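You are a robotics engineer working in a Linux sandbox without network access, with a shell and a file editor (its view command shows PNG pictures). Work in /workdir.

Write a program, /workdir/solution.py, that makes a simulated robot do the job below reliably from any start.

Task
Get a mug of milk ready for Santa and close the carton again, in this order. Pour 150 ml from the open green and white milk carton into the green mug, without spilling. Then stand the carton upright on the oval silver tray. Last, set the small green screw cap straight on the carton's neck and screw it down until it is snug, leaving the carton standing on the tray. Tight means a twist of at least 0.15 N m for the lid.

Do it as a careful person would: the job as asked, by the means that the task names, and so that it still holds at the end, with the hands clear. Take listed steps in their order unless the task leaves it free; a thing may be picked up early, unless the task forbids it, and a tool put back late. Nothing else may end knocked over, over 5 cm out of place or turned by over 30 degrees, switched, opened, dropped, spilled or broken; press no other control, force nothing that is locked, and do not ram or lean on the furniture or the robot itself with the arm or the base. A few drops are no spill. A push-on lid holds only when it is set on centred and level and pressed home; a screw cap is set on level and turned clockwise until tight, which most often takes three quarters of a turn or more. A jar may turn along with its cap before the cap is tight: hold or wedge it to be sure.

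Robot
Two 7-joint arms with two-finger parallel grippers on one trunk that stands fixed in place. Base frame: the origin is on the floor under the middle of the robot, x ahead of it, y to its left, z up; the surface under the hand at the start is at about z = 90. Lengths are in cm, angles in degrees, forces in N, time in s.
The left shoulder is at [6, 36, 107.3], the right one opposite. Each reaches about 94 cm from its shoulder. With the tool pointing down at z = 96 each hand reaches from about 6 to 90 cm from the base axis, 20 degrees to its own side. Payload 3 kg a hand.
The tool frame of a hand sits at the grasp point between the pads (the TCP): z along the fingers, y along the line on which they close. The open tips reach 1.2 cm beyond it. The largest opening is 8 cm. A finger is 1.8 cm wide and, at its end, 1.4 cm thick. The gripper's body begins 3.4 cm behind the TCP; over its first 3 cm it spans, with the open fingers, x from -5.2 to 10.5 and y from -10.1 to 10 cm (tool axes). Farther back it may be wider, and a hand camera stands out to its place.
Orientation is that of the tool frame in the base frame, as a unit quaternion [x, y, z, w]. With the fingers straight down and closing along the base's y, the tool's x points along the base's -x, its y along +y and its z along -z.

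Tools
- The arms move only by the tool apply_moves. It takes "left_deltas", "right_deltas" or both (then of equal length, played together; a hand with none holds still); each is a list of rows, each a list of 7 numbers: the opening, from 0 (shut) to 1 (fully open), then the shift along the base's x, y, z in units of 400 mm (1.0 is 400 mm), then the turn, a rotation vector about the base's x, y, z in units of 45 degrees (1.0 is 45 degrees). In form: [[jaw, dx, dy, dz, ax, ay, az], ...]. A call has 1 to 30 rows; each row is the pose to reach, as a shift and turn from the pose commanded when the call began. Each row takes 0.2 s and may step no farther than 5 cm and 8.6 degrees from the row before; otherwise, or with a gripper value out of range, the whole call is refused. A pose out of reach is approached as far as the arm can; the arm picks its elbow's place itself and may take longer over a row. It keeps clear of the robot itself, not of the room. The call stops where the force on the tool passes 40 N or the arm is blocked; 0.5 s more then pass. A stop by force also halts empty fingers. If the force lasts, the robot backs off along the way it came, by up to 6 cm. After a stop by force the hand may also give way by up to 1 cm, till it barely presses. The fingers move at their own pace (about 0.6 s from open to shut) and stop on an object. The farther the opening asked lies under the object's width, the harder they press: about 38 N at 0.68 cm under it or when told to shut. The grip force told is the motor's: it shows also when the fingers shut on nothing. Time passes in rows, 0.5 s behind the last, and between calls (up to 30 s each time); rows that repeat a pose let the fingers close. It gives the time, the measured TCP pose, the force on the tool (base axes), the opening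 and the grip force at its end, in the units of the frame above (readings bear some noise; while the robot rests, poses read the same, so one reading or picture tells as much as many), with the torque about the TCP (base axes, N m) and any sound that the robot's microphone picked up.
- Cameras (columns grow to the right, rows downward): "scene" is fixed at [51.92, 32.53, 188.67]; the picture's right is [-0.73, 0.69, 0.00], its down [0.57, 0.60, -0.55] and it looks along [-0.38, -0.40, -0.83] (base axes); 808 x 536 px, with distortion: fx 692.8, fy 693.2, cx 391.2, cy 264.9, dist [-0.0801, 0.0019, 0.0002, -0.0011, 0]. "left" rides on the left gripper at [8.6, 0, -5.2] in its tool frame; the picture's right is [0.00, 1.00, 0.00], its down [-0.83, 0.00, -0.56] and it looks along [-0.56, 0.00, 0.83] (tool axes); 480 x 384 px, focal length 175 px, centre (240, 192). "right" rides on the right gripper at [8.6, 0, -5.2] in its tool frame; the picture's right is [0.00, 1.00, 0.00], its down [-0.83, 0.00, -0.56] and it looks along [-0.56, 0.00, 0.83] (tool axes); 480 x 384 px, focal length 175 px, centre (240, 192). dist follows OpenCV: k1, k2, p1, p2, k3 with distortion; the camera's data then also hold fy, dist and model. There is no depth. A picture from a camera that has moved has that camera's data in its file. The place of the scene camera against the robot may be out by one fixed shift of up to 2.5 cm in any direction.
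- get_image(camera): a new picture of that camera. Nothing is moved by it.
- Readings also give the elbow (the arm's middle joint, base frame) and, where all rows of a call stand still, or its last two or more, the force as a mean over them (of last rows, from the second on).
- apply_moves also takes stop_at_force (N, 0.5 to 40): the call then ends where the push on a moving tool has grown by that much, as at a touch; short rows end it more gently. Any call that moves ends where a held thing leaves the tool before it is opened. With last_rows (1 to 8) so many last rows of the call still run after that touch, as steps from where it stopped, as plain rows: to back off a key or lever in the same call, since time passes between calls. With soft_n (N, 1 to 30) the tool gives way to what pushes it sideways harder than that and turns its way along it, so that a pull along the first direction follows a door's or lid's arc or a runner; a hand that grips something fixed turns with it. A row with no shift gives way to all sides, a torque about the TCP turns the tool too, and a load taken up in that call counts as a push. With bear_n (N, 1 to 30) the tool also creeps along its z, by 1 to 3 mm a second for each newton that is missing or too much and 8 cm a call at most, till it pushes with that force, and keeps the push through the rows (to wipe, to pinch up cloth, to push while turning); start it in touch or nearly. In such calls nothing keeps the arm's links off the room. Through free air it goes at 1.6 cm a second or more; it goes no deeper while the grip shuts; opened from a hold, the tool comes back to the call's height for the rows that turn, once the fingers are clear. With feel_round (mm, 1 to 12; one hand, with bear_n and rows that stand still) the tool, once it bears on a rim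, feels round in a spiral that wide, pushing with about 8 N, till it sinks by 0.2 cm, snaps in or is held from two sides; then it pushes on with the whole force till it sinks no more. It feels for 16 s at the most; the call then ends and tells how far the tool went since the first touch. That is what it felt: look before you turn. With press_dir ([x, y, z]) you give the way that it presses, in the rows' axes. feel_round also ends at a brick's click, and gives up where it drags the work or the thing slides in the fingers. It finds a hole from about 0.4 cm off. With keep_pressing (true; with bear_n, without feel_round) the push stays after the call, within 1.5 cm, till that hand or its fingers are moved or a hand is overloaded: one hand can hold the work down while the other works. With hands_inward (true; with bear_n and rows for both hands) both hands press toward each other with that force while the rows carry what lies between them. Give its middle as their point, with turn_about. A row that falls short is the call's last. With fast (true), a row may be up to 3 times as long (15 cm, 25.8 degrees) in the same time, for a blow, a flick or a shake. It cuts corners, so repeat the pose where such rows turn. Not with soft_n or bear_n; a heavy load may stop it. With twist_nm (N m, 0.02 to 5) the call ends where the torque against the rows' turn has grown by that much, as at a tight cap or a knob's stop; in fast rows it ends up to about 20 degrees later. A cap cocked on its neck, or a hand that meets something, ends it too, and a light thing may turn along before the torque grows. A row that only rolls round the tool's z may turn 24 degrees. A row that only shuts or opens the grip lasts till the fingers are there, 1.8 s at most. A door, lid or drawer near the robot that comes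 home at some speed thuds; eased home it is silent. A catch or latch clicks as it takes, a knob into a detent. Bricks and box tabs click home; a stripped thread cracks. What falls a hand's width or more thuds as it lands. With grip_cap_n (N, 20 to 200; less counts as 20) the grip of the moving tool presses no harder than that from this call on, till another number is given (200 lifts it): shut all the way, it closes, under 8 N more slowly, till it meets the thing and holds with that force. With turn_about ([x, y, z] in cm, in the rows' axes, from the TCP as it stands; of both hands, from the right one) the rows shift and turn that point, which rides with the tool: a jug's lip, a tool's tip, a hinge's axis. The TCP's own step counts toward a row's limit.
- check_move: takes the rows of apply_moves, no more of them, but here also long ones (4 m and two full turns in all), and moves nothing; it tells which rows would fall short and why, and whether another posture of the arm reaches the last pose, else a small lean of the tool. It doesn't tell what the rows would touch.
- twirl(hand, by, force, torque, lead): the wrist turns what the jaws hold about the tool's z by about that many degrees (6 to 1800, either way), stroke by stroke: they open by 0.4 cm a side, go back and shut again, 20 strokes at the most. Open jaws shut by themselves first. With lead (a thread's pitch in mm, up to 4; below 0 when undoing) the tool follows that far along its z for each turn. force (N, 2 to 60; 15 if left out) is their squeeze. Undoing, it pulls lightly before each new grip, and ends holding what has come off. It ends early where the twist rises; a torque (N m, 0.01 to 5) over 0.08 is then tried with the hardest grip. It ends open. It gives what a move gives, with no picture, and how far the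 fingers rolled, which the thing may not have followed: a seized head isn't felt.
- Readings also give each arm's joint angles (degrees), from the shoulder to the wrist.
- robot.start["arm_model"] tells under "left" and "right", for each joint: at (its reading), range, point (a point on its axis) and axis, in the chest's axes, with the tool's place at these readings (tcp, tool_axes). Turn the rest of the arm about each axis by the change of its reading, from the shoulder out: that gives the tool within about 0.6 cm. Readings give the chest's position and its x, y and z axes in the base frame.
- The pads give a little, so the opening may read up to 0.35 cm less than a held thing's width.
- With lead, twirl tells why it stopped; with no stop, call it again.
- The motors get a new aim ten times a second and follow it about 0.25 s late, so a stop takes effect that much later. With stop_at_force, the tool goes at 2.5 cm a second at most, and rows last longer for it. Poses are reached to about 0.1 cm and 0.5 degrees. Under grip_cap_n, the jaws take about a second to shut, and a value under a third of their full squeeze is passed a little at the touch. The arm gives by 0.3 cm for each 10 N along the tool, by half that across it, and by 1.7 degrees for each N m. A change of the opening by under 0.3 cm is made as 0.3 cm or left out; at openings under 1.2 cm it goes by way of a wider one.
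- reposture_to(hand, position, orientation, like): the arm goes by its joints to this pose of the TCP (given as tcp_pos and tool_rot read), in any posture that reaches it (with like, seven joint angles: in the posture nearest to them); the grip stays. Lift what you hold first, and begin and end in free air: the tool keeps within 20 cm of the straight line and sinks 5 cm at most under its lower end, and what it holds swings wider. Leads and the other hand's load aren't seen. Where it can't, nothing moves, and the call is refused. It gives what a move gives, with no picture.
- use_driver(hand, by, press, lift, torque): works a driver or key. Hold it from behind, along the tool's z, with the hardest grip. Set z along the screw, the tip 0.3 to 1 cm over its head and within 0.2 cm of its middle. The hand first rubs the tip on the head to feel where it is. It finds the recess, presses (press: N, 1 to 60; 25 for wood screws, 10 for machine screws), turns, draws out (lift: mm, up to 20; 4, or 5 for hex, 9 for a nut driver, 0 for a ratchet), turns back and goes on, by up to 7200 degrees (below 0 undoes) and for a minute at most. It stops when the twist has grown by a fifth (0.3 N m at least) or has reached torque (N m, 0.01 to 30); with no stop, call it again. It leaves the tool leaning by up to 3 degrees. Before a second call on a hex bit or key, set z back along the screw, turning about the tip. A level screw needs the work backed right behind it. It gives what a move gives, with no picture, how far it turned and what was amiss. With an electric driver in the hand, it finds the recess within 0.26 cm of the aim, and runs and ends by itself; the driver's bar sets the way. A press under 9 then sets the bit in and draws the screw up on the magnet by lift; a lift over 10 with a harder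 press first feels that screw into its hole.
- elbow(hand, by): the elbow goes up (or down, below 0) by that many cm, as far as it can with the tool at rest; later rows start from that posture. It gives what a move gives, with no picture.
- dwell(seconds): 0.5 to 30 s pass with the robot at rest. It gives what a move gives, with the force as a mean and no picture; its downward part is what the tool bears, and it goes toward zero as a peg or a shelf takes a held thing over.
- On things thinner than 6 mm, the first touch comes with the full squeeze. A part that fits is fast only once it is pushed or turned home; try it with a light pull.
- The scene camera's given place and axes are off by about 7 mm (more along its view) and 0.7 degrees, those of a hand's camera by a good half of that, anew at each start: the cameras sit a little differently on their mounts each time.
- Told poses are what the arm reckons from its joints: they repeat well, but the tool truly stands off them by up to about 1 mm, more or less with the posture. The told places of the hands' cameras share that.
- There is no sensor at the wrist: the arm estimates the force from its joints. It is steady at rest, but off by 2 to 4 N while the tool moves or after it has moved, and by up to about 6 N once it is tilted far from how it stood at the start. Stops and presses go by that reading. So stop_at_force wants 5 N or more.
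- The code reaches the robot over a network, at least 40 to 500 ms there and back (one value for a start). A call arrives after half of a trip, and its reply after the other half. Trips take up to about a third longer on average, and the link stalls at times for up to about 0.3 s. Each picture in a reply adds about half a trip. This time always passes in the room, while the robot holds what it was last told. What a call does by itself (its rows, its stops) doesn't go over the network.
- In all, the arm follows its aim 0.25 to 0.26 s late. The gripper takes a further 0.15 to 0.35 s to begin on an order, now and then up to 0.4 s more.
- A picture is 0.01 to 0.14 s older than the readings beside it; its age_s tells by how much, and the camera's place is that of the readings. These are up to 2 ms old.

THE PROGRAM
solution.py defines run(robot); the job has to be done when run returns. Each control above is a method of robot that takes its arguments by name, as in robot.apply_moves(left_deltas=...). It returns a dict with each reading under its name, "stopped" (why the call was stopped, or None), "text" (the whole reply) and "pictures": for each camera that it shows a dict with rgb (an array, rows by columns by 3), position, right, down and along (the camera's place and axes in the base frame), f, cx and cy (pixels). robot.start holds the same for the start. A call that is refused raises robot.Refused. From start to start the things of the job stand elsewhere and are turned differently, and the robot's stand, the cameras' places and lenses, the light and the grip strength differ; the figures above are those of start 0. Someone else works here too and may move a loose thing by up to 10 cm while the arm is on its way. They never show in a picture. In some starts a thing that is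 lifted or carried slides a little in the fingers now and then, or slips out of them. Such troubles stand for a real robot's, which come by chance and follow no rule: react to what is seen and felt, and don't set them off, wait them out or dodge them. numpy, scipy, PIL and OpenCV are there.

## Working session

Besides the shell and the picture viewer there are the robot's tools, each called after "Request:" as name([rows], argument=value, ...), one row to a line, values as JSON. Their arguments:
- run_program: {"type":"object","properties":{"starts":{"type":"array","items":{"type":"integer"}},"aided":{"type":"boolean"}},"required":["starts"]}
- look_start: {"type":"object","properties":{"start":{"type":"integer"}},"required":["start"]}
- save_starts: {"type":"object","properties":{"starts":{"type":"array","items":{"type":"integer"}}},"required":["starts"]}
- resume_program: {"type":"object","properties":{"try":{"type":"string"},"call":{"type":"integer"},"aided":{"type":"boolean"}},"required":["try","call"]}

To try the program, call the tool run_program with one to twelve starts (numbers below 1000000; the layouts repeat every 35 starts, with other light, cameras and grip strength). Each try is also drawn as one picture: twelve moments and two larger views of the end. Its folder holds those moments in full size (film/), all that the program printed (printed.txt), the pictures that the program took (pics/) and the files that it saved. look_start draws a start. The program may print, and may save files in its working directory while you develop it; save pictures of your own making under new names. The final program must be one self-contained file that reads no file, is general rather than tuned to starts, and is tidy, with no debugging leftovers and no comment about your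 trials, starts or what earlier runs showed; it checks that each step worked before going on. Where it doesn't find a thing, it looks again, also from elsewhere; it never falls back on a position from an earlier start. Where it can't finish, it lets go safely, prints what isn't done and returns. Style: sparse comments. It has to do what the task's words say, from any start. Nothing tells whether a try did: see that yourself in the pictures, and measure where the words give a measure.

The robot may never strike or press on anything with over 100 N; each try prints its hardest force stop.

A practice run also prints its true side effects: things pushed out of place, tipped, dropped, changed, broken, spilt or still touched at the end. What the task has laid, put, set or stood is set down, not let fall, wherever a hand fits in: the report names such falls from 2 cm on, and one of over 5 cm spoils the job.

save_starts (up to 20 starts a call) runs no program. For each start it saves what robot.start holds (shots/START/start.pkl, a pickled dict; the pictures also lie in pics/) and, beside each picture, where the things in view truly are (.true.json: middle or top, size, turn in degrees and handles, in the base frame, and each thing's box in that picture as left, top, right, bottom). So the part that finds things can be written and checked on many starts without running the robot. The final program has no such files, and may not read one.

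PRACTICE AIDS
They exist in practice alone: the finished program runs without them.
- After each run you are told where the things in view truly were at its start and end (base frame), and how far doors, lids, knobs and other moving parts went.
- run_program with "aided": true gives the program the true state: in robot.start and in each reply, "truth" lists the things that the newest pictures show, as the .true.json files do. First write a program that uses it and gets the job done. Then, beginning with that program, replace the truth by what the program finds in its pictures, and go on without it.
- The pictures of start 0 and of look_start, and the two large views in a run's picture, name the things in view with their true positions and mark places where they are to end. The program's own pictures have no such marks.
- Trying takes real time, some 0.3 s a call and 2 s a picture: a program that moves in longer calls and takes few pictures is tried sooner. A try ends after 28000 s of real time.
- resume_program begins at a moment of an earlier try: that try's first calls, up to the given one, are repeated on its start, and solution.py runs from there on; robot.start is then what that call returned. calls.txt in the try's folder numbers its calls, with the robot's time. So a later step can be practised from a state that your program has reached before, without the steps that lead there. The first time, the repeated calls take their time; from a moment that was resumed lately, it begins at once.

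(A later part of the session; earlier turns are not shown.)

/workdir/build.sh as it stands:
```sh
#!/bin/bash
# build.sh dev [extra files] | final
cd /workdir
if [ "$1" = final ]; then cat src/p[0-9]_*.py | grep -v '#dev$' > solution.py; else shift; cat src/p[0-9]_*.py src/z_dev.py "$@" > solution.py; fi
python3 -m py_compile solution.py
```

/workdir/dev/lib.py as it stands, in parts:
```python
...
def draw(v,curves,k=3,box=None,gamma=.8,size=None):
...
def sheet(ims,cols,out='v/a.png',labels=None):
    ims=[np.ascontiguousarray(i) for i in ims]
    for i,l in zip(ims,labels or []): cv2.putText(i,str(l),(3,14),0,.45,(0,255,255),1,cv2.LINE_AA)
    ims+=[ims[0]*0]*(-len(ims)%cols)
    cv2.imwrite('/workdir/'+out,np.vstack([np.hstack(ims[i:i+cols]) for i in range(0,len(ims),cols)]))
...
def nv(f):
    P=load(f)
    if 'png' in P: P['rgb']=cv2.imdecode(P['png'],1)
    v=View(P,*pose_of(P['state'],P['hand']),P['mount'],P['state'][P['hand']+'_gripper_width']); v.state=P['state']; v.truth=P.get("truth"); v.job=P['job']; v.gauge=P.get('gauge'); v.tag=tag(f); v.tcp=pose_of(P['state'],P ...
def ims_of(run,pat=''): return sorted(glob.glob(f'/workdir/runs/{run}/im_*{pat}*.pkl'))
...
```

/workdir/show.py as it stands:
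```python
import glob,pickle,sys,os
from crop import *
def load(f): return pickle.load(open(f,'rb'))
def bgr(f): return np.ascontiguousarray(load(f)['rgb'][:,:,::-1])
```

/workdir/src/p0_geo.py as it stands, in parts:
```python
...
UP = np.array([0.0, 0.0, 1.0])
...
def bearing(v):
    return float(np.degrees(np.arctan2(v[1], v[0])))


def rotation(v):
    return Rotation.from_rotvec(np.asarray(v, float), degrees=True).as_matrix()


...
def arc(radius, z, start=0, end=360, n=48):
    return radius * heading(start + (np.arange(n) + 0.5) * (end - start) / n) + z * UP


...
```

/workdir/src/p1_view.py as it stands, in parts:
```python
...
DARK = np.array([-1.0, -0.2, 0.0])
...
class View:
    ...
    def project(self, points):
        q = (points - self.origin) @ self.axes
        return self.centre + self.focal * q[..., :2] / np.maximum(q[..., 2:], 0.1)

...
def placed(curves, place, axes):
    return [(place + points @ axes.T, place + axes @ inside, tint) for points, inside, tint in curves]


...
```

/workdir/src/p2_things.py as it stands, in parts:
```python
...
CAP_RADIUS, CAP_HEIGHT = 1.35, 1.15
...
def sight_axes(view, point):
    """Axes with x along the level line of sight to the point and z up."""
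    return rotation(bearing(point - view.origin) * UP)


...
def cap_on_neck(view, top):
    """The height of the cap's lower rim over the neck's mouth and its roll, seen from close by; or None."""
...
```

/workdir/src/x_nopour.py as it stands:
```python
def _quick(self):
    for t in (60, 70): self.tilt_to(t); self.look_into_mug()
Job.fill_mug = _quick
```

```bash
cd /workdir; cat src/p1_view.py src/p2_things.py
```

```text
# ---------------------------------------------------------------- pictures

GREEN = np.array([-0.8, 0.9, -0.1])
LIGHT = np.array([0.4, 0.7, 0.6])
DARK = np.array([-1.0, -0.2, 0.0])
ANY = np.zeros(3)

CAMERA_PLACE = np.array([8.6, 0.0, -5.2])
CAMERA_DIP = 34.25
CAMERA_AXES = rotation([0, -CAMERA_DIP, 0]) @ rotation([0, 0, 90])

# Straight edges of one fully open finger and of the hand's body, in the tool frame.
FINGER_EDGES = np.array([
    [[0.86, 5.20, 0.975], [0.86, 4.15, 0.945]],
    [[0.87, 5.386, 0.60], [0.87, 5.393, -0.50]],
    [[0.87, 4.864, 0.60], [0.87, 4.878, -0.48]],
    [[0.60, 4.704, -0.63], [-0.60, 4.710, -0.624]],
    [[-0.865, 4.70, -0.555], [-0.865, 4.14, -0.548]],
    [[0.92, 5.748, -0.986], [1.011, 6.399, -2.104]],
    [[-0.895, 4.905, -0.95], [-1.007, 5.497, -1.926]],
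    [[0.895, 4.956, -0.964], [1.006, 5.589, -2.089]],
    [[1.409, 4.30, -3.404], [1.409, 1.20, -3.404]]])


def sample(image, uv):
    count = uv.size // 2
    rows = np.resize(uv.astype(np.float32), (count // 1000 + 1, 1000, 2))
    out = cv2.remap(image, rows, None, cv2.INTER_LINEAR, borderMode=cv2.BORDER_REPLICATE)
    return out.reshape((-1,) + image.shape[2:])[:count].reshape(uv.shape[:-1] + image.shape[2:])


class View:
    """A hand camera's picture, placed by the pose of the tool and the camera's mount on it."""

    def __init__(self, picture, place, axes, mount, opening=None):
        self.picture = picture
        self.image = cv2.GaussianBlur(picture["rgb"].astype(np.float32), (0, 0), 0.7)
        self.origin = place + axes @ (CAMERA_PLACE + mount[:3])
        self.axes = axes @ rotation(mount[3:]) @ CAMERA_AXES
        self.focal = picture["f"]
        self.centre = np.array([picture["cx"], picture["cy"]]) - 0.5
        self.clear = np.zeros(self.image.shape[:2], np.uint8)
        self.clear[2:-2, 2:-2] = 1
        if opening is not None:
            self.hide_hand(place, axes, opening / 2)

    def hide_hand(self, place, axes, half):
        def hide(points):
            uv = self.project(place + np.array(points) @ axes.T)
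            cv2.fillConvexPoly(self.clear, cv2.convexHull(np.round(uv).astype(np.int32)), 0)

        for side in (-1, 1):
            for outline in ([(-0.1, 1.15), (1.55, 1.15), (1.7, -0.8), (-0.1, -0.8)],
                            [(0.6, -0.6), (1.75, -0.6), (2.7, -2.3), (2.7, -3.6), (1.0, -3.6)]):
                hide([(x, side * (half + y), z) for y, z in outline for x in (-1.05, 1.05)])
        hide([(x, y, -3.3) for x in (1.45, -3.0) for y in (-12, 12)])

    def project(self, points):
        q = (points - self.origin) @ self.axes
        return self.centre + self.focal * q[..., :2] / np.maximum(q[..., 2:], 0.1)

    def shows(self, points):
        return self.shows_pixel(self.project(points))

    def shows_pixel(self, uv):
        u, v = np.moveaxis(np.round(uv).astype(int), -1, 0)
        rows, columns = self.clear.shape
        return self.clear[np.clip(v, 0, rows - 1), np.clip(u, 0, columns - 1)] > 0

    def colours(self, points):
        return sample(self.image, self.project(points))

    @cached_property
    def green(self):
        r, g, b = np.moveaxis(self.image, -1, 0)
        return np.clip((np.minimum(g - r + 0.35 * (g - b), g - b) / (g + 12) - 0.02) / 0.13, 0, 1)

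    @cached_property
    def pale(self):
        """High on white and silver things, low on red wood and on green."""
        return np.log(self.image.min(2) + 12)

    @cached_property
    def red(self):
        return np.log(self.image[..., 0] + 12)

    def scale_at(self, point):
        return self.focal / norm(point - self.origin)

    def mean(self, feature, points, shifts):
        """For each shift of the points, the feature's mean over those that show; NaN if few do."""
        uv = self.project(points + shifts[:, None])
        shown = self.shows_pixel(uv)
        total = (sample(feature, uv) * shown).sum(1)
        return np.where(shown.mean(1) > 0.4, total / np.maximum(shown.sum(1), 1), np.nan)


def best(score, shifts, count=1, apart=3.0):
    """The best scores that lie apart from each other, with their shifts."""
    score, found = np.nan_to_num(score, nan=-9.0), []
    for _ in range(count):
        k = score.argmax()
        found.append((score[k], shifts[k]))
        score[np.linalg.norm(shifts - shifts[k], axis=1) < apart] = -9.0
    return found


def flanks(eye, radius, low, high, n, tint=ANY):
    """The two outlines of a cylinder about z, as seen from the eye."""
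    half = np.degrees(np.arccos(min(radius / max(norm(eye[:2]), 1e-6), 1)))
    line = segment(low * UP, high * UP, n)
    return [(line + radius * heading(bearing(eye) + a), line.mean(0), tint) for a in (-half, half)]


def placed(curves, place, axes):
    return [(place + points @ axes.T, place + axes @ inside, tint) for points, inside, tint in curves]


def outline(view, curves):
    """Pixels, tangents, outward normals and tints of curves given as (points, a point inside, tint inside)."""
    uv, along, out, tint = [], [], [], []
    for points, inside, colour in curves:
        p = view.project(points)
        t = unit(np.gradient(p, axis=0))
        n = t[:, ::-1] * [1, -1]
        n *= np.where(((p - view.project(inside)) * n).sum(1) < 0, -1, 1)[:, None]
        uv.append(p), along.append(t), out.append(n), tint.append(np.tile(colour, (len(p), 1)))
    return [np.concatenate(a) for a in (uv, along, out, tint)]


def contrast(view, feature, curves, shifts, widths):
    """For each shift of the tinted curves, how much the feature drops across them, over widths in pixels."""
    curves = [curve for curve in curves if curve[2].any()]
    _, _, out, tint = outline(view, curves)
    uv = view.project(np.concatenate([curve[0] for curve in curves]) + shifts[:, None])
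    drop = sum(sample(feature, uv - w * out) - sample(feature, uv + w * out) for w in widths) / len(widths)
    shown = view.shows_pixel(uv)
    return (np.tanh(2 * drop) * np.sign(tint[:, 1]) * shown).sum(1) / np.maximum(shown.sum(1), 0.7 * len(out))


def sharpness(view, curves, shifts):
    """For each shift of the curves, how much the colour changes across them."""
    out = outline(view, curves)[2]
    uv = view.project(np.concatenate([curve[0] for curve in curves]) + shifts[:, None])
    change = np.linalg.norm(sample(view.image, uv - 1.5 * out) - sample(view.image, uv + 1.5 * out), axis=-1)
    return np.tanh(change / 40).mean(1)


def trace_edges(view, curves, reach):
    """Seek each curve's edge along its normals."""
    uv, along, out, tint = outline(view, curves)
    steps = np.arange(-reach - 1, reach + 1.01, 0.5)
    line = uv[:, None] + out[:, None] * steps[:, None]
    profile = sum(sample(view.image, line + k * along[:, None]) for k in (-1, 0, 1)) / 3
    drop, steps = profile[:, :-2] - profile[:, 2:], steps[1:-1]
    edge = np.where(tint.any(1)[:, None], (drop * tint[:, None]).sum(2), np.linalg.norm(drop, axis=2))
    crest = (edge[:, 1:-1] >= edge[:, :-2]) & (edge[:, 1:-1] >= edge[:, 2:])
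    merit = crest * np.sqrt(np.maximum(edge[:, 1:-1], 0)) * np.exp(-0.5 * (steps[1:-1] / reach) ** 2)
    k, i = np.arange(len(uv)), merit.argmax(1) + 1
    a, b, c = edge[k, i - 1], edge[k, i], edge[k, i + 1]
    shift = steps[i] + np.clip(0.25 * (a - c) / np.minimum(a - 2 * b + c, -1e-6), -0.25, 0.25)
    shown = view.shows_pixel(uv + 2 * out) & view.shows_pixel(uv - 2 * out)
    strength = np.clip((b - 2.5) / 5, 0, 1) * crest[k, i - 1] * shown
    return uv + out * shift[:, None], out, strength, shown


def fit_edges(views, model, guess, spread, reaches=(5, 3, 2, 1.5)):
    """Fit the curves of model(x, view) to the edges in the views.

    Returns x, the share of the shown points that lie on an edge, and the share that shows.
    """
    guess, spread = np.array(guess, float), np.array(spread, float)
    x = guess.copy()
    for reach in reaches:
        traced = [trace_edges(view, model(x, view), reach) for view in views]
        found, out, strength, shown = (np.concatenate(a) for a in zip(*traced))

        def miss(y):
            uv = [view.project(np.concatenate([c[0] for c in model(y, view)])) for view in views]
            return ((np.concatenate(uv) - found) * out).sum(1)

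        r = miss(x)
        slope = np.column_stack([(miss(x + d) - r) * 1e3 for d in np.diag(spread * 1e-3)])
        step = np.zeros(len(x))
        for width in (reach, reach / 2, reach / 3, reach / 3):
            w = strength / (1 + ((r + slope @ step) / width) ** 2) ** 2
            step = -np.linalg.solve(slope.T @ (slope * w[:, None]) + np.eye(len(x)),
                                    slope.T @ (w * r) + (x - guess) / spread)
        x = x + step * spread
    good = (np.abs(miss(x)) < 1.0) & (strength > 0.3)
    return x, good.sum() / max(shown.sum(), 1), shown.mean()


def find_mount(pictures):
    """How a camera truly sits on its hand, from the edges of the open fingers in its pictures."""
    lines = [segment(a * side, b * side, 7) for side in ([1, 1, 1], [1, -1, 1]) for a, b in FINGER_EDGES]
    views = [View(p, np.zeros(3), np.eye(3), np.zeros(6)) for p in pictures]

    def model(x, view):
        R = rotation(x[3:])
        return [((line - CAMERA_PLACE - x[:3]) @ R + CAMERA_PLACE, UP, ANY) for line in lines]

    across, along = np.arange(-1.2, 1.21, 0.08), np.arange(-1.8, 1.81, 0.15)
    shifts = np.stack(np.meshgrid(across, across, along), -1).reshape(-1, 3) @ CAMERA_AXES.T
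    score = np.zeros(len(shifts))
    slopes = [[cv2.Sobel(v.image, -1, *d) / 8 for d in ((1, 0), (0, 1))] for v in views]
    for line in lines:
        t = unit(np.diff(views[0].project(line[[0, -1]]), axis=0))[0]
        edge = np.mean([np.minimum(np.linalg.norm(gx * t[1] - gy * t[0], axis=2), 15)
                        - 0.5 * np.minimum(np.linalg.norm(gx * t[0] + gy * t[1], axis=2), 15)
                        for gx, gy in slopes], 0).astype(np.float32)
        score += sample(edge, views[0].project(line[::2, None] - shifts)).sum(0)
    guess = np.r_[shifts[score.argmax()], 0, 0, 0]
    mount, support, _ = fit_edges(views, model, guess, [1.0] * 3 + [0.6] * 3, (4, 3, 2, 1.5))
    return mount, support


Fit = namedtuple("Fit", "place axes contrast support")


def fit_thing(view, feature, edges_for, place, attitudes, axes, reach, spread):
    """Fit the edges of a thing near a place, in one of the attitudes. Reach and spread go by the axes."""
    scale = view.scale_at(place)
    step = max(0.1, 1.4 / scale)
    shifts = grid(reach, step) @ axes.T
    tried, fits = [], []
    for R in attitudes:
        edges = placed(edges_for((view.origin - place) @ R), place, R)
        tried.append((*best(contrast(view, feature, edges, shifts, (0.8 * step * scale, 2 * step * scale)),
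                            shifts)[0], R))
    for _, shift, R in sorted(tried, key=lambda t: -t[0])[:3]:
        edges = edges_for((view.origin - place - shift) @ R)

        def pose(x):
            return place + shift + axes @ x[:3], axes @ rotation(x[3:]) @ axes.T @ R

        x, support, _ = fit_edges([view], lambda x, _: placed(edges, *pose(x)), np.zeros(6), spread,
                                  (max(3, 0.2 * scale), max(2.5, 0.12 * scale), 2, 1.5))
        sharp = contrast(view, feature, placed(edges, *pose(x)), np.zeros((1, 3)), (2, 3))[0]
        fits.append(Fit(*pose(x), sharp, support))
    return max(fits, key=lambda fit: fit.contrast + fit.support)


# ---------------------------------------------------------------- the carton

TABLE = 90.0

# The carton's frame lies in the middle of the neck's mouth: z up, x through a side with a flap.
CARTON_HEIGHT = 23.23
CARTON_WIDTH = 6.7
ROOF = -1.15
FLANGE, FLANGE_RADIUS = -1.01, 1.65
NECK_RADIUS, LIP = 1.05, 0.9


def neck_edges(eye):
    near = bearing(eye)
    edges = [(arc(FLANGE_RADIUS, FLANGE, near - 100, near + 100, 20), FLANGE * UP, -GREEN)]
    if eye[2] < 1.5 * norm(eye[:2]):
        edges += flanks(eye, NECK_RADIUS, -0.55, -0.08, 5)
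        rim = near + (180 if eye[2] > 0 else 0)
        edges.append((arc(NECK_RADIUS, 0, rim - 65, rim + 65, 10), -0.5 * UP, ANY))
    return edges


def carton_edges(eye):
    """The edges of the carton's upper end that the eye sees."""
    edges = neck_edges(eye)
    for quarter in range(4):
        R, flap = rotation([0, 0, 90 * quarter]), quarter % 2 == 0
        half = 3.47 if flap else 3.3
        if (eye @ R)[0] < half + 0.1 * norm(eye):
            lines = [segment([half, 1.6 * s, ROOF], [half, 3.1 * s, ROOF], 5) for s in (-1, 1)]
            inside = np.array([0, 0, ROOF - 0.3 * (eye[2] < 0.5 * norm(eye))])
        elif flap:
            lines = [segment([3.56, 2.85 * s, -1.4], [3.56, 0.28 * s, -4.0], 10) for s in (-1, 1)]
            inside = np.array([half, 0, ROOF])
        else:
            lines = [segment([half, -2.8, -1.76], [half, 2.8, -1.76], 16)]
            inside = np.array([half, 0, ROOF])
        edges += placed([(line, inside, GREEN) for line in lines], np.zeros(3), R)
    return edges


def fit_carton(view, *search):
    fit = fit_thing(view, view.green, carton_edges, *search)
    fit_carton.q = fit.contrast, fit.support  #dev
    return fit if fit.contrast > 0.2 and fit.support > 0.35 and fit.contrast + fit.support > 0.75 else None


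def standing_carton(view, top, side, reach=1.5, turns=(0, 90)):
    """The pose of the upright carton near a guess of its top and of a side's heading, or None."""
    return fit_carton(view, top, [rotation((side + a) * UP) for a in turns], np.eye(3), (reach, reach, 0),
                      (0.5, 0.5, 0.07, 0.05, 0.05, 4))


def find_carton(view, floor=TABLE):
    middle = view.origin * FLAT + (floor + CARTON_HEIGHT) * UP
    shifts = grid((25, 35, 0), 0.5)
    rings = [view.mean(view.green, middle + arc(radius, ROOF, n=12), shifts) for radius in (1.0, 2.7, 5.6)]
    for _, shift in best(rings[1] - (rings[0] + rings[2]) / 2, shifts, 3):
        found = standing_carton(view, middle + shift, 0, 0.8, range(0, 180, 6))
        if found:
            return found
    return None


def held_carton(view, top, carton, tool):
    """The pose of the carton in the fingers, which may have slid from the pose given; or None."""
    return fit_carton(view, top, [carton], tool, (3.6, 0, 0.6), (0.4, 0.1, 0.3, 0.5, 0.3, 0.5))


# ---------------------------------------------------------------- the mug, the tray and the cap

MUG_RIM, MUG_RADIUS = TABLE + 9.5, 3.85
TRAY_FLOOR, TRAY_RIM, TRAY_HALVES = TABLE + 1.93, TABLE + 3.2, np.array([16.25, 10.6, 1.0])
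CAP_RADIUS, CAP_HEIGHT = 1.35, 1.15


def green_spokes(view, mug, radii):
    spokes = mug + heading(np.arange(0, 360, 3))[:, None] * radii[:, None] - 2 * UP
    return (sample(view.green, view.project(spokes)) * view.shows(spokes)).mean(1)


def rim_of(mug, radius=MUG_RADIUS):
    return [(mug + arc(radius, 0, n=60), mug, LIGHT)]


def fit_mug(view, guess, reach):
    """The middle of the mug's rim within reach of a guess, or None."""
    guess = guess * FLAT + MUG_RIM * UP
    scale = view.scale_at(guess)
    shifts = grid((reach, reach, 0), max(0.12, 1.5 / scale))
    fits = []
    for score, shift in best(contrast(view, view.pale, rim_of(guess), shifts, (1.5, 3)), shifts, 3 if reach > 3 else 1):
        x, support, shown = fit_edges([view], lambda x, _: rim_of(x[:3], x[3]), [*(guess + shift), MUG_RADIUS],
                                      (0.5, 0.5, 0.02, 0.4 / scale), (3, 2, 1.5))
        outside = green_spokes(view, x[:3], np.linspace(4.5, 6.0, 4)).max()
        fit_mug.q = score, support, shown, outside  #dev
        if support > 0.6 and shown > 0.5 and outside > 0.3:
            fits.append((score + support, x[:3]))
    return max(fits, key=lambda f: f[0])[1] if fits else None


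def find_handle(view, mug):
    """The heading of the mug's handle as seen from above, or None."""
    green = green_spokes(view, mug, np.linspace(4.8, 7.0, 8))
    score = sum(np.roll(green, k) for k in (-1, 0, 1)) / 3 - np.maximum(np.roll(green, 8), np.roll(green, -8)) / 2
    find_handle.q = score.max()  #dev
    return 3.0 * score.argmax() if score.max() > 0.3 else None


def oval(x):
    middle = np.array([x[0], x[1], TRAY_RIM])
    return [(middle + (arc(1, 0, n=72) * TRAY_HALVES) @ rotation([0, 0, x[2]]).T, middle, LIGHT)]


def fit_tray(view, guess, reach):
    """The middle of the tray within reach of a guess and the heading of its length, or None."""
    shifts = grid((reach, reach, 0), 0.7)
    tried = [(*best(contrast(view, view.pale, oval([*guess[:2], turn]), shifts, (3,)), shifts)[0], turn)
             for turn in range(0, 180, 10)]
    score, shift, turn = max(tried, key=lambda t: t[0])
    x, support, shown = fit_edges([view], lambda x, _: oval(x), [*(guess + shift)[:2], turn], (1, 1, 6), (4, 3, 3))
    fit_tray.q = score, support, shown  #dev
    return (np.array([x[0], x[1], TRAY_RIM]), x[2]) if score > 0.4 and support > 0.3 and shown > 0.6 else None


def cap_outline(eye):
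    """The cap as seen from above. Its frame lies in the middle of its lower rim."""
    near = bearing(eye)
    return [(arc(1.2, CAP_HEIGHT - 0.05, near + 100, near + 260, 14), CAP_HEIGHT * UP, GREEN),
            (arc(CAP_RADIUS, 0.05, near - 80, near + 80, 14), np.zeros(3), GREEN)]


def cap_skirt(eye):
    """The lower part of the cap as seen from its side."""
    rim = bearing(eye) + (0 if eye[2] > 0 else 180)
    return ([(arc(CAP_RADIUS - 0.06, 0, rim - 70, rim + 70, 20), 0.5 * UP, DARK)]
            + flanks(eye, CAP_RADIUS, 0.08, 0.16, 3, DARK) + flanks(eye, CAP_RADIUS - 0.03, 0.3, 0.55, 5, DARK))


def lying_cap(view, guess, reach):
    """The foot of the cap that lies at the height of the guess and within reach of it, or None."""
    shifts = grid((reach, reach, 0), max(0.1, 1.2 / view.scale_at(guess)))
    rings = [view.mean(view.green, guess + arc(radius, CAP_HEIGHT / 2, n=12), shifts) for radius in (0.7, 2.3)]
    fits = [fit_thing(view, view.green, cap_outline, guess + shift, [np.eye(3)], np.eye(3), (0.6, 0.6, 0), [0.5] * 2 + [0.02] * 4)
            for score, shift in best(rings[0] - rings[1], shifts, 4) if score > 0.6]
    fit = max(fits, key=lambda f: f.contrast + f.support, default=None)
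    lying_cap.q = (fit.contrast, fit.support, len(fits), sorted([f.contrast + f.support for f in fits] + [0])[-2]) if fit else None  #dev
    return fit.place if fit and fit.contrast > 0.7 and fit.support > 0.55 else None


def sight_axes(view, point):
    """Axes with x along the level line of sight to the point and z up."""
    return rotation(bearing(point - view.origin) * UP)


def neck_from_side(view, top):
    """The middle of the bare neck's mouth, seen from close by at about its height; or None."""
    eye, axes = view.origin - top, sight_axes(view, top)
    near = bearing(eye)
    edges = flanks(eye, NECK_RADIUS, -0.85, -0.08, 12) + [
        (arc(NECK_RADIUS, 0, near + 110, near + 250, 14), -0.5 * UP, ANY),
        (arc(FLANGE_RADIUS, FLANGE, near - 80, near + 80, 10), FLANGE * UP, ANY)]
    shifts = (grid((0.16, 0.5, 0.28), 0.04) * [3, 1, 1]) @ axes.T
    guess = top + best(sharpness(view, placed(edges, top, np.eye(3)), shifts), shifts)[0][1]
    x, support, _ = fit_edges([view], lambda x, _: placed(edges, x, np.eye(3)), guess, [0.2] * 3, (3, 2, 1.5))
    neck_from_side.q = support, *((x - top) @ axes)  #dev
    return x if support > 0.55 else None


def cap_from_side(view, top, foot):
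    """The cap's offset from the neck's mouth, sideways and up, and its roll, in the view's axes; or None."""
    axes = sight_axes(view, top)
    cap = fit_thing(view, view.red, cap_skirt, foot, [np.eye(3)], axes, (0, 0.6, 0.7), (0.2, 0.3, 0.3, 4, 1, 0.01))
    cap_from_side.q = cap.contrast, cap.support  #dev
    cap_from_side.fit = cap  #dev
    if cap.contrast < 0.4 or cap.support < 0.5:
        return None
    return *((cap.place - top) @ axes)[1:], turn_of(cap.axes) @ axes[:, 0]


def cap_on_neck(view, top):
    """The height of the cap's lower rim over the neck's mouth and its roll, seen from close by; or None."""
    near, along = bearing(view.origin - top), sight_axes(view, top)[:, 0]
    rim = [(arc(CAP_RADIUS - 0.04, 0, near - 55, near + 55, 30), 0.5 * UP, DARK)]
    shifts, ungreen = grid((0, 0, 0.7), 0.02) - 0.3 * UP, np.log(view.image + 12) @ np.float32([0.5, -0.8, 0.5])
    tried = [(*best(contrast(view, ungreen, placed(rim, top, rotation(roll * along)), shifts, (1.5, 3)), shifts)[0], roll)
             for roll in range(-12, 13)]
    score, shift, roll = max(tried, key=lambda t: t[0])
    cap_on_neck.q = score  #dev
    return (shift[2], roll) if score > 0.15 else None


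def cap_from_above(view, top, foot):
    """The cap's sideways offset from the neck, in the view's axes; or None."""
    axes, spread = sight_axes(view, top), (0.4, 0.3, 0.1, 0.01, 0.01, 0.01)
    neck = fit_thing(view, view.green, lambda eye: neck_edges(eye)[:1], top, [np.eye(3)], axes, (0.6, 0.6, 0), spread)
    cap = fit_thing(view, view.green, lambda eye: cap_outline(eye)[1:], foot, [np.eye(3)], axes, (0.6, 0.2, 0), spread)
    cap_from_above.q = neck.contrast, neck.support, cap.contrast, cap.support  #dev
    cap_from_above.fits = cap, neck  #dev
    if min(neck.support, cap.support) < 0.5:
        return None
    return (cap.place - neck.place) @ sight_axes(view, neck.place)[:, 1]


# ---------------------------------------------------------------- the milk

MUG_FLOOR, MUG_BORE = TABLE + 0.75, 3.45
TILTS = np.arange(30, 140, 0.1)


def kept_at(tilt):
    """The ml that the carton keeps when it leans by the tilt."""
    back = np.linspace(-ROOF, CARTON_HEIGHT, 200)
    wet = CARTON_WIDTH / 2 - LIP + back * (cos(tilt) / sin(tilt))[..., None]
    return CARTON_WIDTH * np.ptp(back) * np.clip(wet, 0, CARTON_WIDTH).mean(-1)


def tilt_keeping(volume):
    return float(np.interp(-volume, -kept_at(TILTS), TILTS))


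class Gauge:
    """Reads the ml in the mug off its far wall, against how that wall looked when the mug was empty."""

    HEIGHTS = np.arange(MUG_FLOOR - 1.0, MUG_RIM - 1.5, 0.05)

    def __init__(self):
        self.mug = self.wall = self.empty = None

    def aim(self, view, mug):
        ring = mug * FLAT + MUG_BORE * heading(bearing(mug - view.origin) + np.arange(-50, 51, 2))
        self.mug, self.wall = mug, ring + self.HEIGHTS[:, None, None] * UP
        if self.empty is None:
            self.take_as_empty(view)

    def take_as_empty(self, view):
        self.empty = self.shade(view)

    def shade(self, view):
        return np.log(view.colours(self.wall).mean(2) + 10)

    def in_place(self, view):
        self.q3 = contrast(view, view.pale, rim_of(self.mug), np.zeros((1, 3)), (1.5, 3))[0]  #dev
        return contrast(view, view.pale, rim_of(self.mug), np.zeros((1, 3)), (1.5, 3))[0] > 0.3

    def splashed(self, before, view):
        gain = (self.shade(view) - self.shade(before))[self.HEIGHTS < MUG_FLOOR + 5]
        self.q2 = np.sort((gain - np.median(gain)).ravel())[-10]  #dev
        return np.sum(gain - np.median(gain) > 0.25) >= 10

    def volume(self, view):
        gain = np.quantile(self.shade(view) - self.empty, 0.35, axis=1)
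        weights = np.r_[np.linspace(0.3, 1, 10), 0, -np.linspace(1, 0.3, 10)]
        step = np.correlate(gain, weights / weights[:10].sum())
        self.q = step.max()  #dev
        if step.max() < 0.1:
            return 0.0
        return max(self.HEIGHTS[10 + step.argmax()] - MUG_FLOOR, 0) * np.pi * MUG_BORE ** 2
```

```bash
cd /workdir; ./build.sh dev src/x_nopour.py; cat dev/lib.py | head -80
```

```text
import sys,glob,os,pickle; sys.path[:0]=['/workdir']
src=''.join(open(f).read() for f in sorted(glob.glob('/workdir/src/p[0-9]_*.py')))
exec(compile(src,'sol','exec'))
from show import load,crop,mont
np.set_printoptions(precision=3,suppress=True,linewidth=200)
def pose_of(S,h): return np.array(S[h+'_tcp_pos'],float),Rotation.from_quat(S[h+'_tool_rot']).as_matrix()
def view_of(f,mount,h=None):
    P=load(f); h=h or ('left' if 'left' in os.path.basename(f) else 'right'); S=P['state']
    v=View(P,*pose_of(S,h),mount,S[h+'_gripper_width']); v.state=S; return v
_M={}
def start_mount(n,h):
    if (n,h) not in _M: _M[n,h]=find_mount([load(f'/workdir/shots/{n}/start.pkl')['pictures'][h]])[0]
    return _M[n,h]
def draw(v,curves,k=3,box=None,gamma=.8,size=None):
    uv=np.concatenate([v.project(c[0] if isinstance(c,tuple) else c) for c in curves]) if len(curves) else np.zeros((0,2))
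    if box is None:
        c=(uv.min(0)+uv.max(0))/2; r=np.ptp(uv,axis=0).max()*.65+4
    else: c=np.array(box[:2],float); r=box[2]
    size=size or 600; k=size/2/r
    im=crop(np.clip(255*(v.picture['rgb'][:,:,::-1]/255.)**gamma,0,255).astype(np.uint8),c[0],c[1],r,size)
    for p in uv: cv2.circle(im,tuple(np.round(((p-c)*k+size/2)*8).astype(int).clip(-10**5,10**5)),12,(255,255,0),-1,cv2.LINE_AA,3)
    return im
def pics(name,runs='01[45]'):
    fs=[f for f in glob.glob(f'/workdir/runs/{runs}_start*/im_*.pkl') if os.path.basename(f)[7:-4]==name]
    return sorted(fs,key=lambda f:(int(f.split('_start')[1].split('/')[0]),f))
def tag(f): return f.split('/')[-2].replace('_start','s')+'/'+os.path.basename(f)[3:6]
def vw(f):
    P=load(f); v=View(P,*pose_of(P['state'],P['hand']),P['mount'],P['state'][P['hand']+'_gripper_width']); v.state=P['state']; v.truth=P.get('truth'); v.tag=tag(f); v.tcp=pose_of(P['state'],P['hand']); return v
def sheet(ims,cols,out='v/a.png',labels=None):
    ims=[np.ascontiguousarray(i) for i in ims]
    for i,l in zip(ims,labels or []): cv2.putText(i,str(l),(3,14),0,.45,(0,255,255),1,cv2.LINE_AA)
    ims+=[ims[0]*0]*(-len(ims)%cols)
    cv2.imwrite('/workdir/'+out,np.vstack([np.hstack(ims[i:i+cols]) for i in range(0,len(ims),cols)]))
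def tmug(T): return np.array(T['mug']['centre'])*FLAT-1.9*heading(T['mug']['yaw'])
def ttop(T): return np.array(T['milk carton']['centre'])*FLAT+UP*(T['milk carton']['centre'][2]+11.65)
def log(*a): pass
def nv(f):
    P=load(f)
    if 'png' in P: P['rgb']=cv2.imdecode(P['png'],1)
    v=View(P,*pose_of(P['state'],P['hand']),P['mount'],P['state'][P['hand']+'_gripper_width']); v.state=P['state']; v.truth=P.get("truth"); v.job=P['job']; v.gauge=P.get('gauge'); v.tag=tag(f); v.tcp=pose_of(P['state'],P['hand']); v.hand=P['hand']; return v
def ims_of(run,pat=''): return sorted(glob.glob(f'/workdir/runs/{run}/im_*{pat}*.pkl'))
def gauge_of(v):
    g=Gauge(); g.empty=v.gauge['empty']; g.aim(v,v.gauge['mug']); return g
```

Request:
run_program(starts=[2,5,6,17,18,21], aided=true)

```text
start 2: the program ran to its end; ended at 242 s after 133 calls; force stops 0; side effects: none; picture: runs/025_start2/film.png
truly, at the start (base frame, cm): milk carton middle [29.0, -1.3, 101.6], turned -6.0 degrees; mug middle [29.0, 16.4, 94.7], turned 119.0 degrees; silver tray middle [27.4, -38.8, 91.7], turned -80.0 degrees; fir garland middle [58.2, -45.2, 103.3], turned -90.0 degrees; table lamp middle [29.9, -59.8, 107.5], turned -90.0 degrees
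truly, at the end (base frame, cm): milk carton middle [26.6, -34.5, 103.6], turned -10.0 degrees; mug middle [29.0, 16.4, 94.7], turned 119.0 degrees; silver tray middle [27.4, -38.8, 91.7], turned -80.0 degrees; lid middle [26.6, -34.5, 115.0], turned -142.0 degrees; berry sprig middle [40.9, -13.5, 92.7], turned -80.0 degrees; table lamp middle [29.9, -59.8, 107.5], turned -90.0 degrees
truly, parts that move: left sideboard drawer slides from 0 (shut) to 340 (open) mm: 0 at the start, 0 to 0 on the way, 0 at the end
The mug holds about 0 ml.
Done.

start 5: the program ran to its end; ended at 199 s after 109 calls; force stops 0; side effects: none; picture: runs/025_start5/film.png
truly, at the start (base frame, cm): milk carton middle [28.8, -7.2, 101.6], turned 51.0 degrees; mug middle [31.7, 12.7, 94.7], turned -103.0 degrees; silver tray middle [27.4, -38.8, 91.7], turned -80.0 degrees; table lamp middle [29.9, -59.8, 107.5], turned -90.0 degrees; fir garland middle [58.2, -45.2, 103.3], turned -90.0 degrees; berry sprig middle [40.9, -13.5, 92.7], turned -80.0 degrees
truly, at the end (base frame, cm): milk carton middle [26.7, -34.6, 103.6], turned 81.0 degrees; mug middle [31.7, 12.7, 94.7], turned -103.0 degrees; silver tray middle [27.4, -38.8, 91.7], turned -80.0 degrees; lid middle [26.7, -34.6, 115.0], turned -100.0 degrees; berry sprig middle [40.9, -13.5, 92.7], turned -80.0 degrees; table lamp middle [29.9, -59.8, 107.5], turned -90.0 degrees; left sideboard drawer middle [42.2, 1.4, 76.1], slid to 0.0 (shut 0.0, open 34.0)
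truly, parts that move: left sideboard drawer slides from 0 (shut) to 340 (open) mm: 0 at the start, 0 to 0 on the way, 0 at the end
The mug holds about 0 ml.
Done.

start 6: the program ran to its end; ended at 219 s after 111 calls; force stops 0; side effects: none; picture: runs/025_start6/film.png
truly, at the start (base frame, cm): milk carton middle [35.6, 10.3, 101.6], turned 108.0 degrees; mug middle [34.1, 23.7, 94.7], turned 108.0 degrees; silver tray middle [27.4, -33.8, 91.7], turned -80.0 degrees
truly, at the end (base frame, cm): milk carton middle [26.6, -29.5, 103.6], turned 79.0 degrees; mug middle [34.1, 23.7, 94.7], turned 108.0 degrees; silver tray middle [27.4, -33.8, 91.7], turned -80.0 degrees; lid middle [26.6, -29.5, 115.0], turned -100.0 degrees; berry sprig middle [40.9, -8.5, 92.7], turned -80.0 degrees; table lamp middle [29.9, -54.8, 107.5], turned -90.0 degrees
truly, parts that move: left sideboard drawer slides from 0 (shut) to 340 (open) mm: 0 at the start, 0 to 0 on the way, 0 at the end
The mug holds about 0 ml.
Done.

start 17: the program ran to its end; ended at 268 s after 175 calls; force stops 0; side effects: none; picture: runs/025_start17/film.png
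truly, at the start (base frame, cm): milk carton middle [34.9, -3.3, 101.6], turned 128.0 degrees; mug middle [36.1, 16.3, 94.7], turned -137.0 degrees; silver tray middle [32.4, -43.8, 91.7], turned -80.0 degrees; table lamp middle [34.9, -64.8, 107.5], turned -90.0 degrees
truly, at the end (base frame, cm): milk carton middle [31.6, -39.0, 103.6], turned 170.0 degrees; mug middle [34.7, 7.7, 94.7], turned -139.0 degrees; silver tray middle [32.4, -43.8, 91.7], turned -80.0 degrees; berry sprig middle [45.9, -18.5, 92.7], turned -80.0 degrees; lid middle [31.0, -23.1, 92.1], turned 175.0 degrees; left sideboard drawer middle [47.2, -3.6, 76.1], slid to 0.0 (shut 0.0, open 34.0)
truly, parts that move: left sideboard drawer slides from 0 (shut) to 340 (open) mm: 0 at the start, 0 to 0 on the way, 0 at the end; wide sideboard drawer slides from 0 (shut) to 340 (open) mm: 0 at the start, 0 to 0 on the way, 0 at the end
The mug holds about 0 ml.
Stopped: the cap would not go onto the neck. Not done: screw the cap on.
While letting go: what the right hand held slipped out.

start 18: the program ran to its end; ended at 188 s after 104 calls; force stops 0; side effects: none; picture: runs/025_start18/film.png
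truly, at the start (base frame, cm): milk carton middle [27.5, -11.3, 101.6], turned 85.0 degrees; mug middle [27.0, 14.1, 94.7], turned 7.0 degrees; silver tray middle [27.4, -43.8, 91.7], turned -80.0 degrees; table lamp middle [29.9, -64.8, 107.5], turned -90.0 degrees; lid middle [26.0, -23.0, 90.5], turned -90.0 degrees; berry sprig middle [40.9, -18.5, 92.7], turned -80.0 degrees; fir garland middle [58.2, -50.2, 103.3], turned -90.0 degrees
truly, at the end (base frame, cm): milk carton middle [27.5, -11.2, 101.6], turned 79.0 degrees; mug middle [31.5, 6.7, 94.7], turned 5.0 degrees; silver tray middle [27.4, -43.8, 91.7], turned -80.0 degrees; berry sprig middle [40.9, -18.5, 92.7], turned -80.0 degrees; lid middle [26.0, -23.0, 90.5], turned -90.0 degrees
truly, parts that move: left sideboard drawer slides from 0 (shut) to 340 (open) mm: 0 at the start, 0 to 0 on the way, 0 at the end
The mug holds about 0 ml.
Stopped: the carton did not come to stand on the tray. Not done: stand the carton on the tray, screw the cap on.

start 21: the program ran to its end; ended at 225 s after 106 calls; force stops 0; side effects: none; picture: runs/025_start21/film.png
truly, at the start (base frame, cm): milk carton middle [25.8, -7.8, 101.6], turned 69.0 degrees; mug middle [27.1, 13.7, 94.7], turned 1.0 degrees; silver tray middle [27.4, -38.8, 91.7], turned -80.0 degrees; table lamp middle [29.9, -59.8, 107.5], turned -90.0 degrees; berry sprig middle [40.9, -13.5, 92.7], turned -80.0 degrees
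truly, at the end (base frame, cm): milk carton middle [26.6, -34.2, 103.6], turned 80.0 degrees; mug middle [27.1, 13.7, 94.7], turned 1.0 degrees; silver tray middle [27.4, -38.8, 91.7], turned -80.0 degrees; lid middle [26.6, -34.2, 115.1], turned -99.0 degrees; berry sprig middle [40.9, -13.5, 92.7], turned -80.0 degrees; table lamp middle [29.9, -59.8, 107.5], turned -90.0 degrees; left sideboard drawer middle [42.2, 1.4, 76.1], slid to 0.0 (shut 0.0, open 34.0)
truly, parts that move: left sideboard drawer slides from 0 (shut) to 340 (open) mm: 0 at the start, 0 to 0 on the way, 0 at the end
The mug holds about 0 ml.
Done.
```

```bash
cd /workdir; for s in 2 5 6 17 18 21; do echo == $s; cat runs/025_start$s/log.txt | cut -c1-220; done
```

```text
== 2
28.2 SLID [5.06 0.06 0.36]
28.2 STOP stopped in row 4 (left hand): the force on the tool changed by as much as was asked; the commanded pose now li
37.1 done take_carton 8 0.00
46.8 side -104.75 0 [29.81 14.75 99.5 ] 120.00
83.5 SLID [7.35 0.03 0.34]
83.5 tray 14 [-0.05  0.05  0.  ] (0.54 0.64 1.00)
86.4 tray 0 [ 3.39 10.26  0.  ] (0.40 0.35 1.00)
95.8 tray 14 [-0.03 -0.1   0.  ] (0.55 0.62 1.00)
98.7 tray 0 None (0.40 0.36 1.00)
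101.6 STOP stopped in row 13 (left hand): the force on the tool changed by as much as was asked; the commanded pose now l
104.9 stood -0.11
112.1 done stand_on_tray 24 0
114.3 cap [ 25.94 -17.97  90.  ] (0.20 -0.80 1.80 3.40 1.60 -0.90)
135.9 done pick_cap 28 0
139.0 STOP stopped in row 9 (right hand): the held thing left the tool; the commanded pose is now the measured one
141.4 TROUBLE move_cap Dropped('what the right hand held slipped out') (1171 674 677 660) [ 41.97   3.06 120.01] [ 26.07 -17.91 127.74] 7.96 1.47
141.4 TRUTH lid (26.00 -18.10 90.50) -130.00 0
146.3 cap [ 25.94 -18.07  90.  ] (0.10 -0.90 1.60 3.20 1.50 -1.00)
168.8 done pick_cap 32 0
188.6 done steady_carton 36 0
190.7 neck (0.88 0.04 0.06 0.09)
192.6 line -0.01 0.12 0.71 -0.61 (0.96 1.00)
194.0 line 0.00 0.01 0.24 -0.70 (0.91 0.89)
194.0 STOP stopped in row 12 (right hand): the force on the tool changed by as much as was asked; the commanded pose now 
197.7 height (-0.50 0) 0.36
197.7 done seat_cap 42 0
229.4 twirl the twist at the wrist rose to the torque asked for 240.00 [-0.04 -0.07  0.75] (-1.00 -1.00 -1.60) (0.13 -0.04 0.06)
232.7 height (-0.82 0) 0.44
234.8 done tighten_cap 43 0
== 5
27.3 done take_carton 7 0.00
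37.2 side -104.47 0 [32.21 14.47 99.5 ] 255.00
73.0 tray 14 [-0.02 -0.04  0.  ] (0.54 0.64 1.00)
75.8 tray 0 None (0.37 0.33 1.00)
78.6 STOP stopped in row 13 (left hand): the force on the tool changed by as much as was asked; the commanded pose now l
81.9 stood -0.02
89.0 done stand_on_tray 17 0
91.0 cap [ 25.96 -17.96  90.  ] (0.30 -0.90 1.70 3.30 1.60 -0.90)
112.2 done pick_cap 21 0
132.0 done steady_carton 25 0
134.0 neck (0.62 -0.18 -0.01 0.29)
137.0 line -0.08 -0.01 0.69 -0.69 (0.58 1.00)
138.2 line 0.02 -0.09 0.39 -0.16 (0.79 1.00)
139.5 line 0.06 0.04 0.31 -0.02 (0.92 1.00)
140.7 line -0.03 -0.01 0.21 -0.07 (0.93 1.00)
140.7 STOP stopped in row 13 (right hand): the force on the tool changed by as much as was asked; the commanded pose now 
144.4 height (-0.62 0) 0.40
144.4 done seat_cap 37 0
186.6 twirl the twist at the wrist rose to the torque asked for 272.00 [ 0.04 -0.04  0.69] (-0.80 -0.80 0.60) (0.14 -0.07 -0.07)
189.8 height (-0.92 1) 0.43
191.9 done tighten_cap 38 0
== 6
25.8 STOP stopped in row 5 (left hand): the force on the tool changed by as much as was asked; the commanded pose now li
31.1 done turn_carton 6 0.00
47.7 done take_carton 10 0.00
57.1 side -111.96 0 [34.8  21.96 99.5 ] 108.00
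95.4 tray 14 [ 0.08 -0.15  0.  ] (0.53 0.58 1.00)
98.5 tray 0 None (0.34 0.26 1.00)
101.6 STOP stopped in row 13 (left hand): the force on the tool changed by as much as was asked; the commanded pose now l
104.9 stood -0.07
112.0 done stand_on_tray 20 0
114.0 cap [ 25.97 -12.95  90.  ] (0.20 -0.90 1.70 3.30 1.60 -0.90)
136.7 done pick_cap 24 0
156.6 done steady_carton 28 0
158.6 neck (0.75 -0.11 0.04 0.09)
160.7 line -0.04 -0.10 0.78 -0.51 (0.95 0.89)
162.1 line -0.02 0.02 0.25 -0.23 (0.95 0.92)
162.1 STOP stopped in row 11 (right hand): the force on the tool changed by as much as was asked; the commanded pose now 
165.6 height (-0.42 -1) 0.43
165.6 done seat_cap 34 0
206.3 twirl the twist at the wrist rose to the torque asked for 258.00 [0.01 0.09 0.63] (0.60 -0.30 -0.90) (0.10 0.27 0.08)
209.6 height (-0.74 0) 0.47
211.8 done tighten_cap 35 0
== 17
27.2 STOP stopped in row 5 (left hand): the force on the tool changed by as much as was asked; the commanded pose now li
32.9 done turn_carton 6 0.00
50.5 SLID [4.88 0.   0.58]
50.5 STOP stopped in row 4 (left hand): the force on the tool changed by as much as was asked; the commanded pose now li
59.7 done take_carton 11 0.00
70.2 side -107.40 0 [37.48 17.4  99.5 ] 222.00
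77.7 TRUTH mug (35.10 10.50 94.70) -139.00 0
80.9 TRUTH mug (34.90 8.90 94.70) -139.00 0
80.9 TROUBLE take_up_watch Lost('the mug is not where it was') (971) [ 47.25  15.4  116.51] [ 28.54  18.83 104.13] 6.71 7.99
80.9 TRUTH mug (34.70 7.70 94.70) -139.00 0
105.8 side -98.85 0 [36.    8.85 99.5 ] 222.00
140.1 SLID [7.01 0.02 0.67]
140.1 tray 14 [-0.   -0.04  0.  ] (0.62 0.62 1.00)
143.2 tray 0 None (0.42 0.24 1.00)
146.5 STOP stopped in row 14 (left hand): the force on the tool changed by as much as was asked; the commanded pose now l
150.2 stood -0.04
157.3 done stand_on_tray 25 0
159.5 cap [ 30.95 -23.13  90.  ] (0.00 -0.90 1.60 3.10 1.40 -1.00)
181.8 done pick_cap 29 0
202.8 done steady_carton 33 0
205.0 neck (0.75 0.02 0.06 0.07)
207.0 line -0.10 -0.01 0.65 0.51 (0.83 0.89)
208.7 line -0.01 0.04 0.23 0.27 (0.69 0.75)
208.7 STOP stopped in row 12 (right hand): the force on the tool changed by as much as was asked; the commanded pose now 
212.7 height (-0.34 -12) 0.32
214.6 line 0.01 0.00 0.85 0.14 (0.85 0.94)
216.9 line 0.03 -0.00 0.27 0.06 (0.70 0.81)
216.9 STOP stopped in row 12 (right hand): the force on the tool changed by as much as was asked; the commanded pose now 
220.8 height (-0.36 -12) 0.31
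222.7 neck (0.83 0.24 0.05 -0.02)
224.8 line 0.01 -0.19 0.90 -0.00 (0.86 0.86)
227.1 line 0.00 -0.00 0.27 0.01 (0.72 0.81)
227.1 STOP stopped in row 11 (right hand): the force on the tool changed by as much as was asked; the commanded pose now 
230.7 height (-0.36 -12) 0.29
232.6 line 0.02 -0.08 0.80 -0.07 (0.83 0.89)
234.8 line 0.13 0.04 0.32 0.13 (0.82 0.92)
236.5 line 0.01 -0.07 0.32 0.18 (0.82 0.89)
238.1 line 0.01 0.03 0.32 0.20 (0.82 0.89)
238.1 STOP stopped in row 7 (right hand): the force on the tool changed by as much as was asked; the commanded pose now l
240.9 height (0.02 0) 0.41
242.8 neck (0.85 -0.31 -0.01 0.01)
244.9 line -0.03 0.25 0.92 -0.18 (0.85 0.92)
247.2 line -0.06 0.03 0.34 0.07 (0.79 0.89)
248.8 line 0.00 0.02 0.24 0.03 (0.71 0.83)
248.8 STOP stopped in row 11 (right hand): the force on the tool changed by as much as was asked; the commanded pose now 
252.5 height (-0.32 -12) 0.33
252.5 TROUBLE seat_cap Trouble('the cap would not go onto the neck') (1239) [ 31.77 -38.42 106.63] [ 31.98 -39.09 116.56] 6.71 2.63
254.8 STOP stopped in row 4 (left hand): the force on the tool changed by as much as was asked; the commanded pose now li
265.9 STOP stopped in row 9 (right hand): the held thing left the tool; the commanded pose is now the measured one
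268.3 TROUBLE move_cap Dropped('what the right hand held slipped out') (1171 674 677 660) [ 42.03   3.03 120.03] [ 31.24 -22.78 127.99] 7.99 0.00
== 18
33.2 done take_carton 7 0.00
44.7 side -97.93 6 [25.42 13.93 99.5 ] 6.00
52.5 TRUTH mug (29.40 10.20 94.70) 7.00 0
56.1 TRUTH mug (31.30 7.00 94.70) 5.00 0
56.1 TROUBLE take_up_watch Lost('the mug is not where it was') (971) [ 35.44  13.79 116.34] [ 16.47  13.93 104.08] 6.69 8.00
82.5 side -96.54 0 [29.73  6.54 99.5 ] 6.00
118.9 tray 14 [-0.04 -0.12  0.  ] (0.50 0.64 1.00)
122.5 tray 0 [8.95 8.22 0.  ] (0.44 0.39 1.00)
133.1 tray 14 [-0.03 -0.12  0.  ] (0.50 0.62 1.00)
136.7 tray 0 [4.98 4.66 0.  ] (0.43 0.31 1.00)
147.1 tray 14 [-0.03 -0.16  0.  ] (0.51 0.64 1.00)
150.8 tray 0 [5.93 4.42 0.  ] (0.42 0.32 1.00)
161.1 tray 14 [-0.04 -0.04  0.  ] (0.50 0.62 1.00)
164.7 tray 0 [8.8  8.36 0.  ] (0.48 0.33 1.00)
169.9 TROUBLE stand_on_tray Trouble('the carton did not come to stand on the tray') (1103) [ 37.31  -7.54 118.49] [ 37.2  -34.98 136.86] 6.69 8.00
175.8 STOP stopped in row 14 (left hand): the force on the tool changed by as much as was asked; the commanded pose now l
== 21
31.3 SLID [6.32 0.03 0.58]
31.3 STOP stopped in row 9 (left hand): the force on the tool changed by as much as was asked; the commanded pose now li
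41.4 done take_carton 8 0.00
52.4 side -103.69 0 [25.48 13.69 99.5 ] 0.00
91.6 tray 14 [-0.04 -0.09  0.  ] (0.54 0.61 1.00)
95.0 tray 0 None (0.40 0.29 1.00)
98.5 STOP stopped in row 14 (left hand): the force on the tool changed by as much as was asked; the commanded pose now l
102.0 stood 0.03
109.6 done stand_on_tray 18 0
111.8 cap [ 25.97 -18.13  90.  ] (0.10 -1.00 1.60 3.20 1.50 -1.00)
136.0 done pick_cap 22 0
157.8 done steady_carton 26 0
159.9 neck (0.69 -0.04 0.02 0.08)
162.2 line -0.05 -0.19 0.47 0.30 (0.92 0.97)
164.0 line 0.01 0.00 0.27 0.08 (0.64 0.83)
164.0 STOP stopped in row 12 (right hand): the force on the tool changed by as much as was asked; the commanded pose now 
168.2 height (-0.44 -2) 0.36
168.2 done seat_cap 32 0
210.7 twirl the twist at the wrist rose to the torque asked for 252.00 [0.11 0.16 0.58] (-1.30 0.30 0.00) (-0.05 -0.13 0.19)
214.3 height (-0.72 0) 0.46
216.8 done tighten_cap 33 0
```

```bash
cd /workdir; ls runs/025_start17/ | tail -40 | head -36; cat > dev/t.py <<'E'
exec(open('/workdir/dev/lib.py').read())
ims=[];L=[]
for f in ims_of('025_start17','cap_is_under')+ims_of('025_start2','cap_is_under')+ims_of('025_start21','cap_is_under'):
    v=nv(f); top=v.job['carton'][0]
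    r=cap_on_neck(v,top); print(v.tag,r,cap_on_neck.q)
    uv=v.project(top)
    near, along = bearing(v.origin - top), sight_axes(v, top)[:, 0]
    rim = [(arc(CAP_RADIUS - 0.04, 0, near - 55, near + 55, 12), 0.5 * UP, DARK)]
    ims.append(draw(v,placed(rim,top+r[0]*UP,rotation(r[1]*along)),box=(*uv,55),size=400)); L.append(f'{v.tag} {r[0]:.2f} {r[1]}')
sheet(ims,3,labels=L)
E
python3 dev/t.py
```

```text
im_032_close_in.expect_carton.pkl
im_033_steady_carton.close_in.pkl
im_034_close_carton.seat_cap.pkl
im_035_seat_cap.line_up_cap.pkl
im_036_seat_cap.line_up_cap.pkl
im_037_seat_cap.line_up_cap.pkl
im_038_seat_cap.line_up_cap.pkl
im_039_seat_cap.cap_is_under.pkl
im_040_seat_cap.line_up_cap.pkl
im_041_seat_cap.line_up_cap.pkl
im_042_seat_cap.line_up_cap.pkl
im_043_seat_cap.line_up_cap.pkl
im_044_seat_cap.cap_is_under.pkl
im_045_close_carton.seat_cap.pkl
im_046_seat_cap.line_up_cap.pkl
im_047_seat_cap.line_up_cap.pkl
im_048_seat_cap.line_up_cap.pkl
im_049_seat_cap.line_up_cap.pkl
im_050_seat_cap.cap_is_under.pkl
im_051_seat_cap.line_up_cap.pkl
im_052_seat_cap.line_up_cap.pkl
im_053_seat_cap.line_up_cap.pkl
im_054_seat_cap.line_up_cap.pkl
im_055_seat_cap.line_up_cap.pkl
im_056_seat_cap.line_up_cap.pkl
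im_057_seat_cap.line_up_cap.pkl
im_058_seat_cap.line_up_cap.pkl
im_059_seat_cap.cap_is_under.pkl
im_060_close_carton.seat_cap.pkl
im_061_seat_cap.line_up_cap.pkl
im_062_seat_cap.line_up_cap.pkl
im_063_seat_cap.line_up_cap.pkl
im_064_seat_cap.line_up_cap.pkl
im_065_seat_cap.line_up_cap.pkl
im_066_seat_cap.line_up_cap.pkl
im_067_seat_cap.cap_is_under.pkl
025s17/039 (np.float64(-0.33999999999999997), -12) 0.3170576837534706
025s17/044 (np.float64(-0.36), -12) 0.3067920095908145
025s17/050 (np.float64(-0.36), -12) 0.29234749694199613
025s17/059 (np.float64(0.020000000000000018), 0) 0.4099591565628847
025s17/067 (np.float64(-0.32), -12) 0.33194256176648196
025s2/042 (np.float64(-0.5), 0) 0.35661193455259005
025s2/043 (np.float64(-0.8200000000000001), 0) 0.44481160640716555
025s21/032 (np.float64(-0.44), -2) 0.3581568924089273
025s21/033 (np.float64(-0.72), 0) 0.4621540685494741
```

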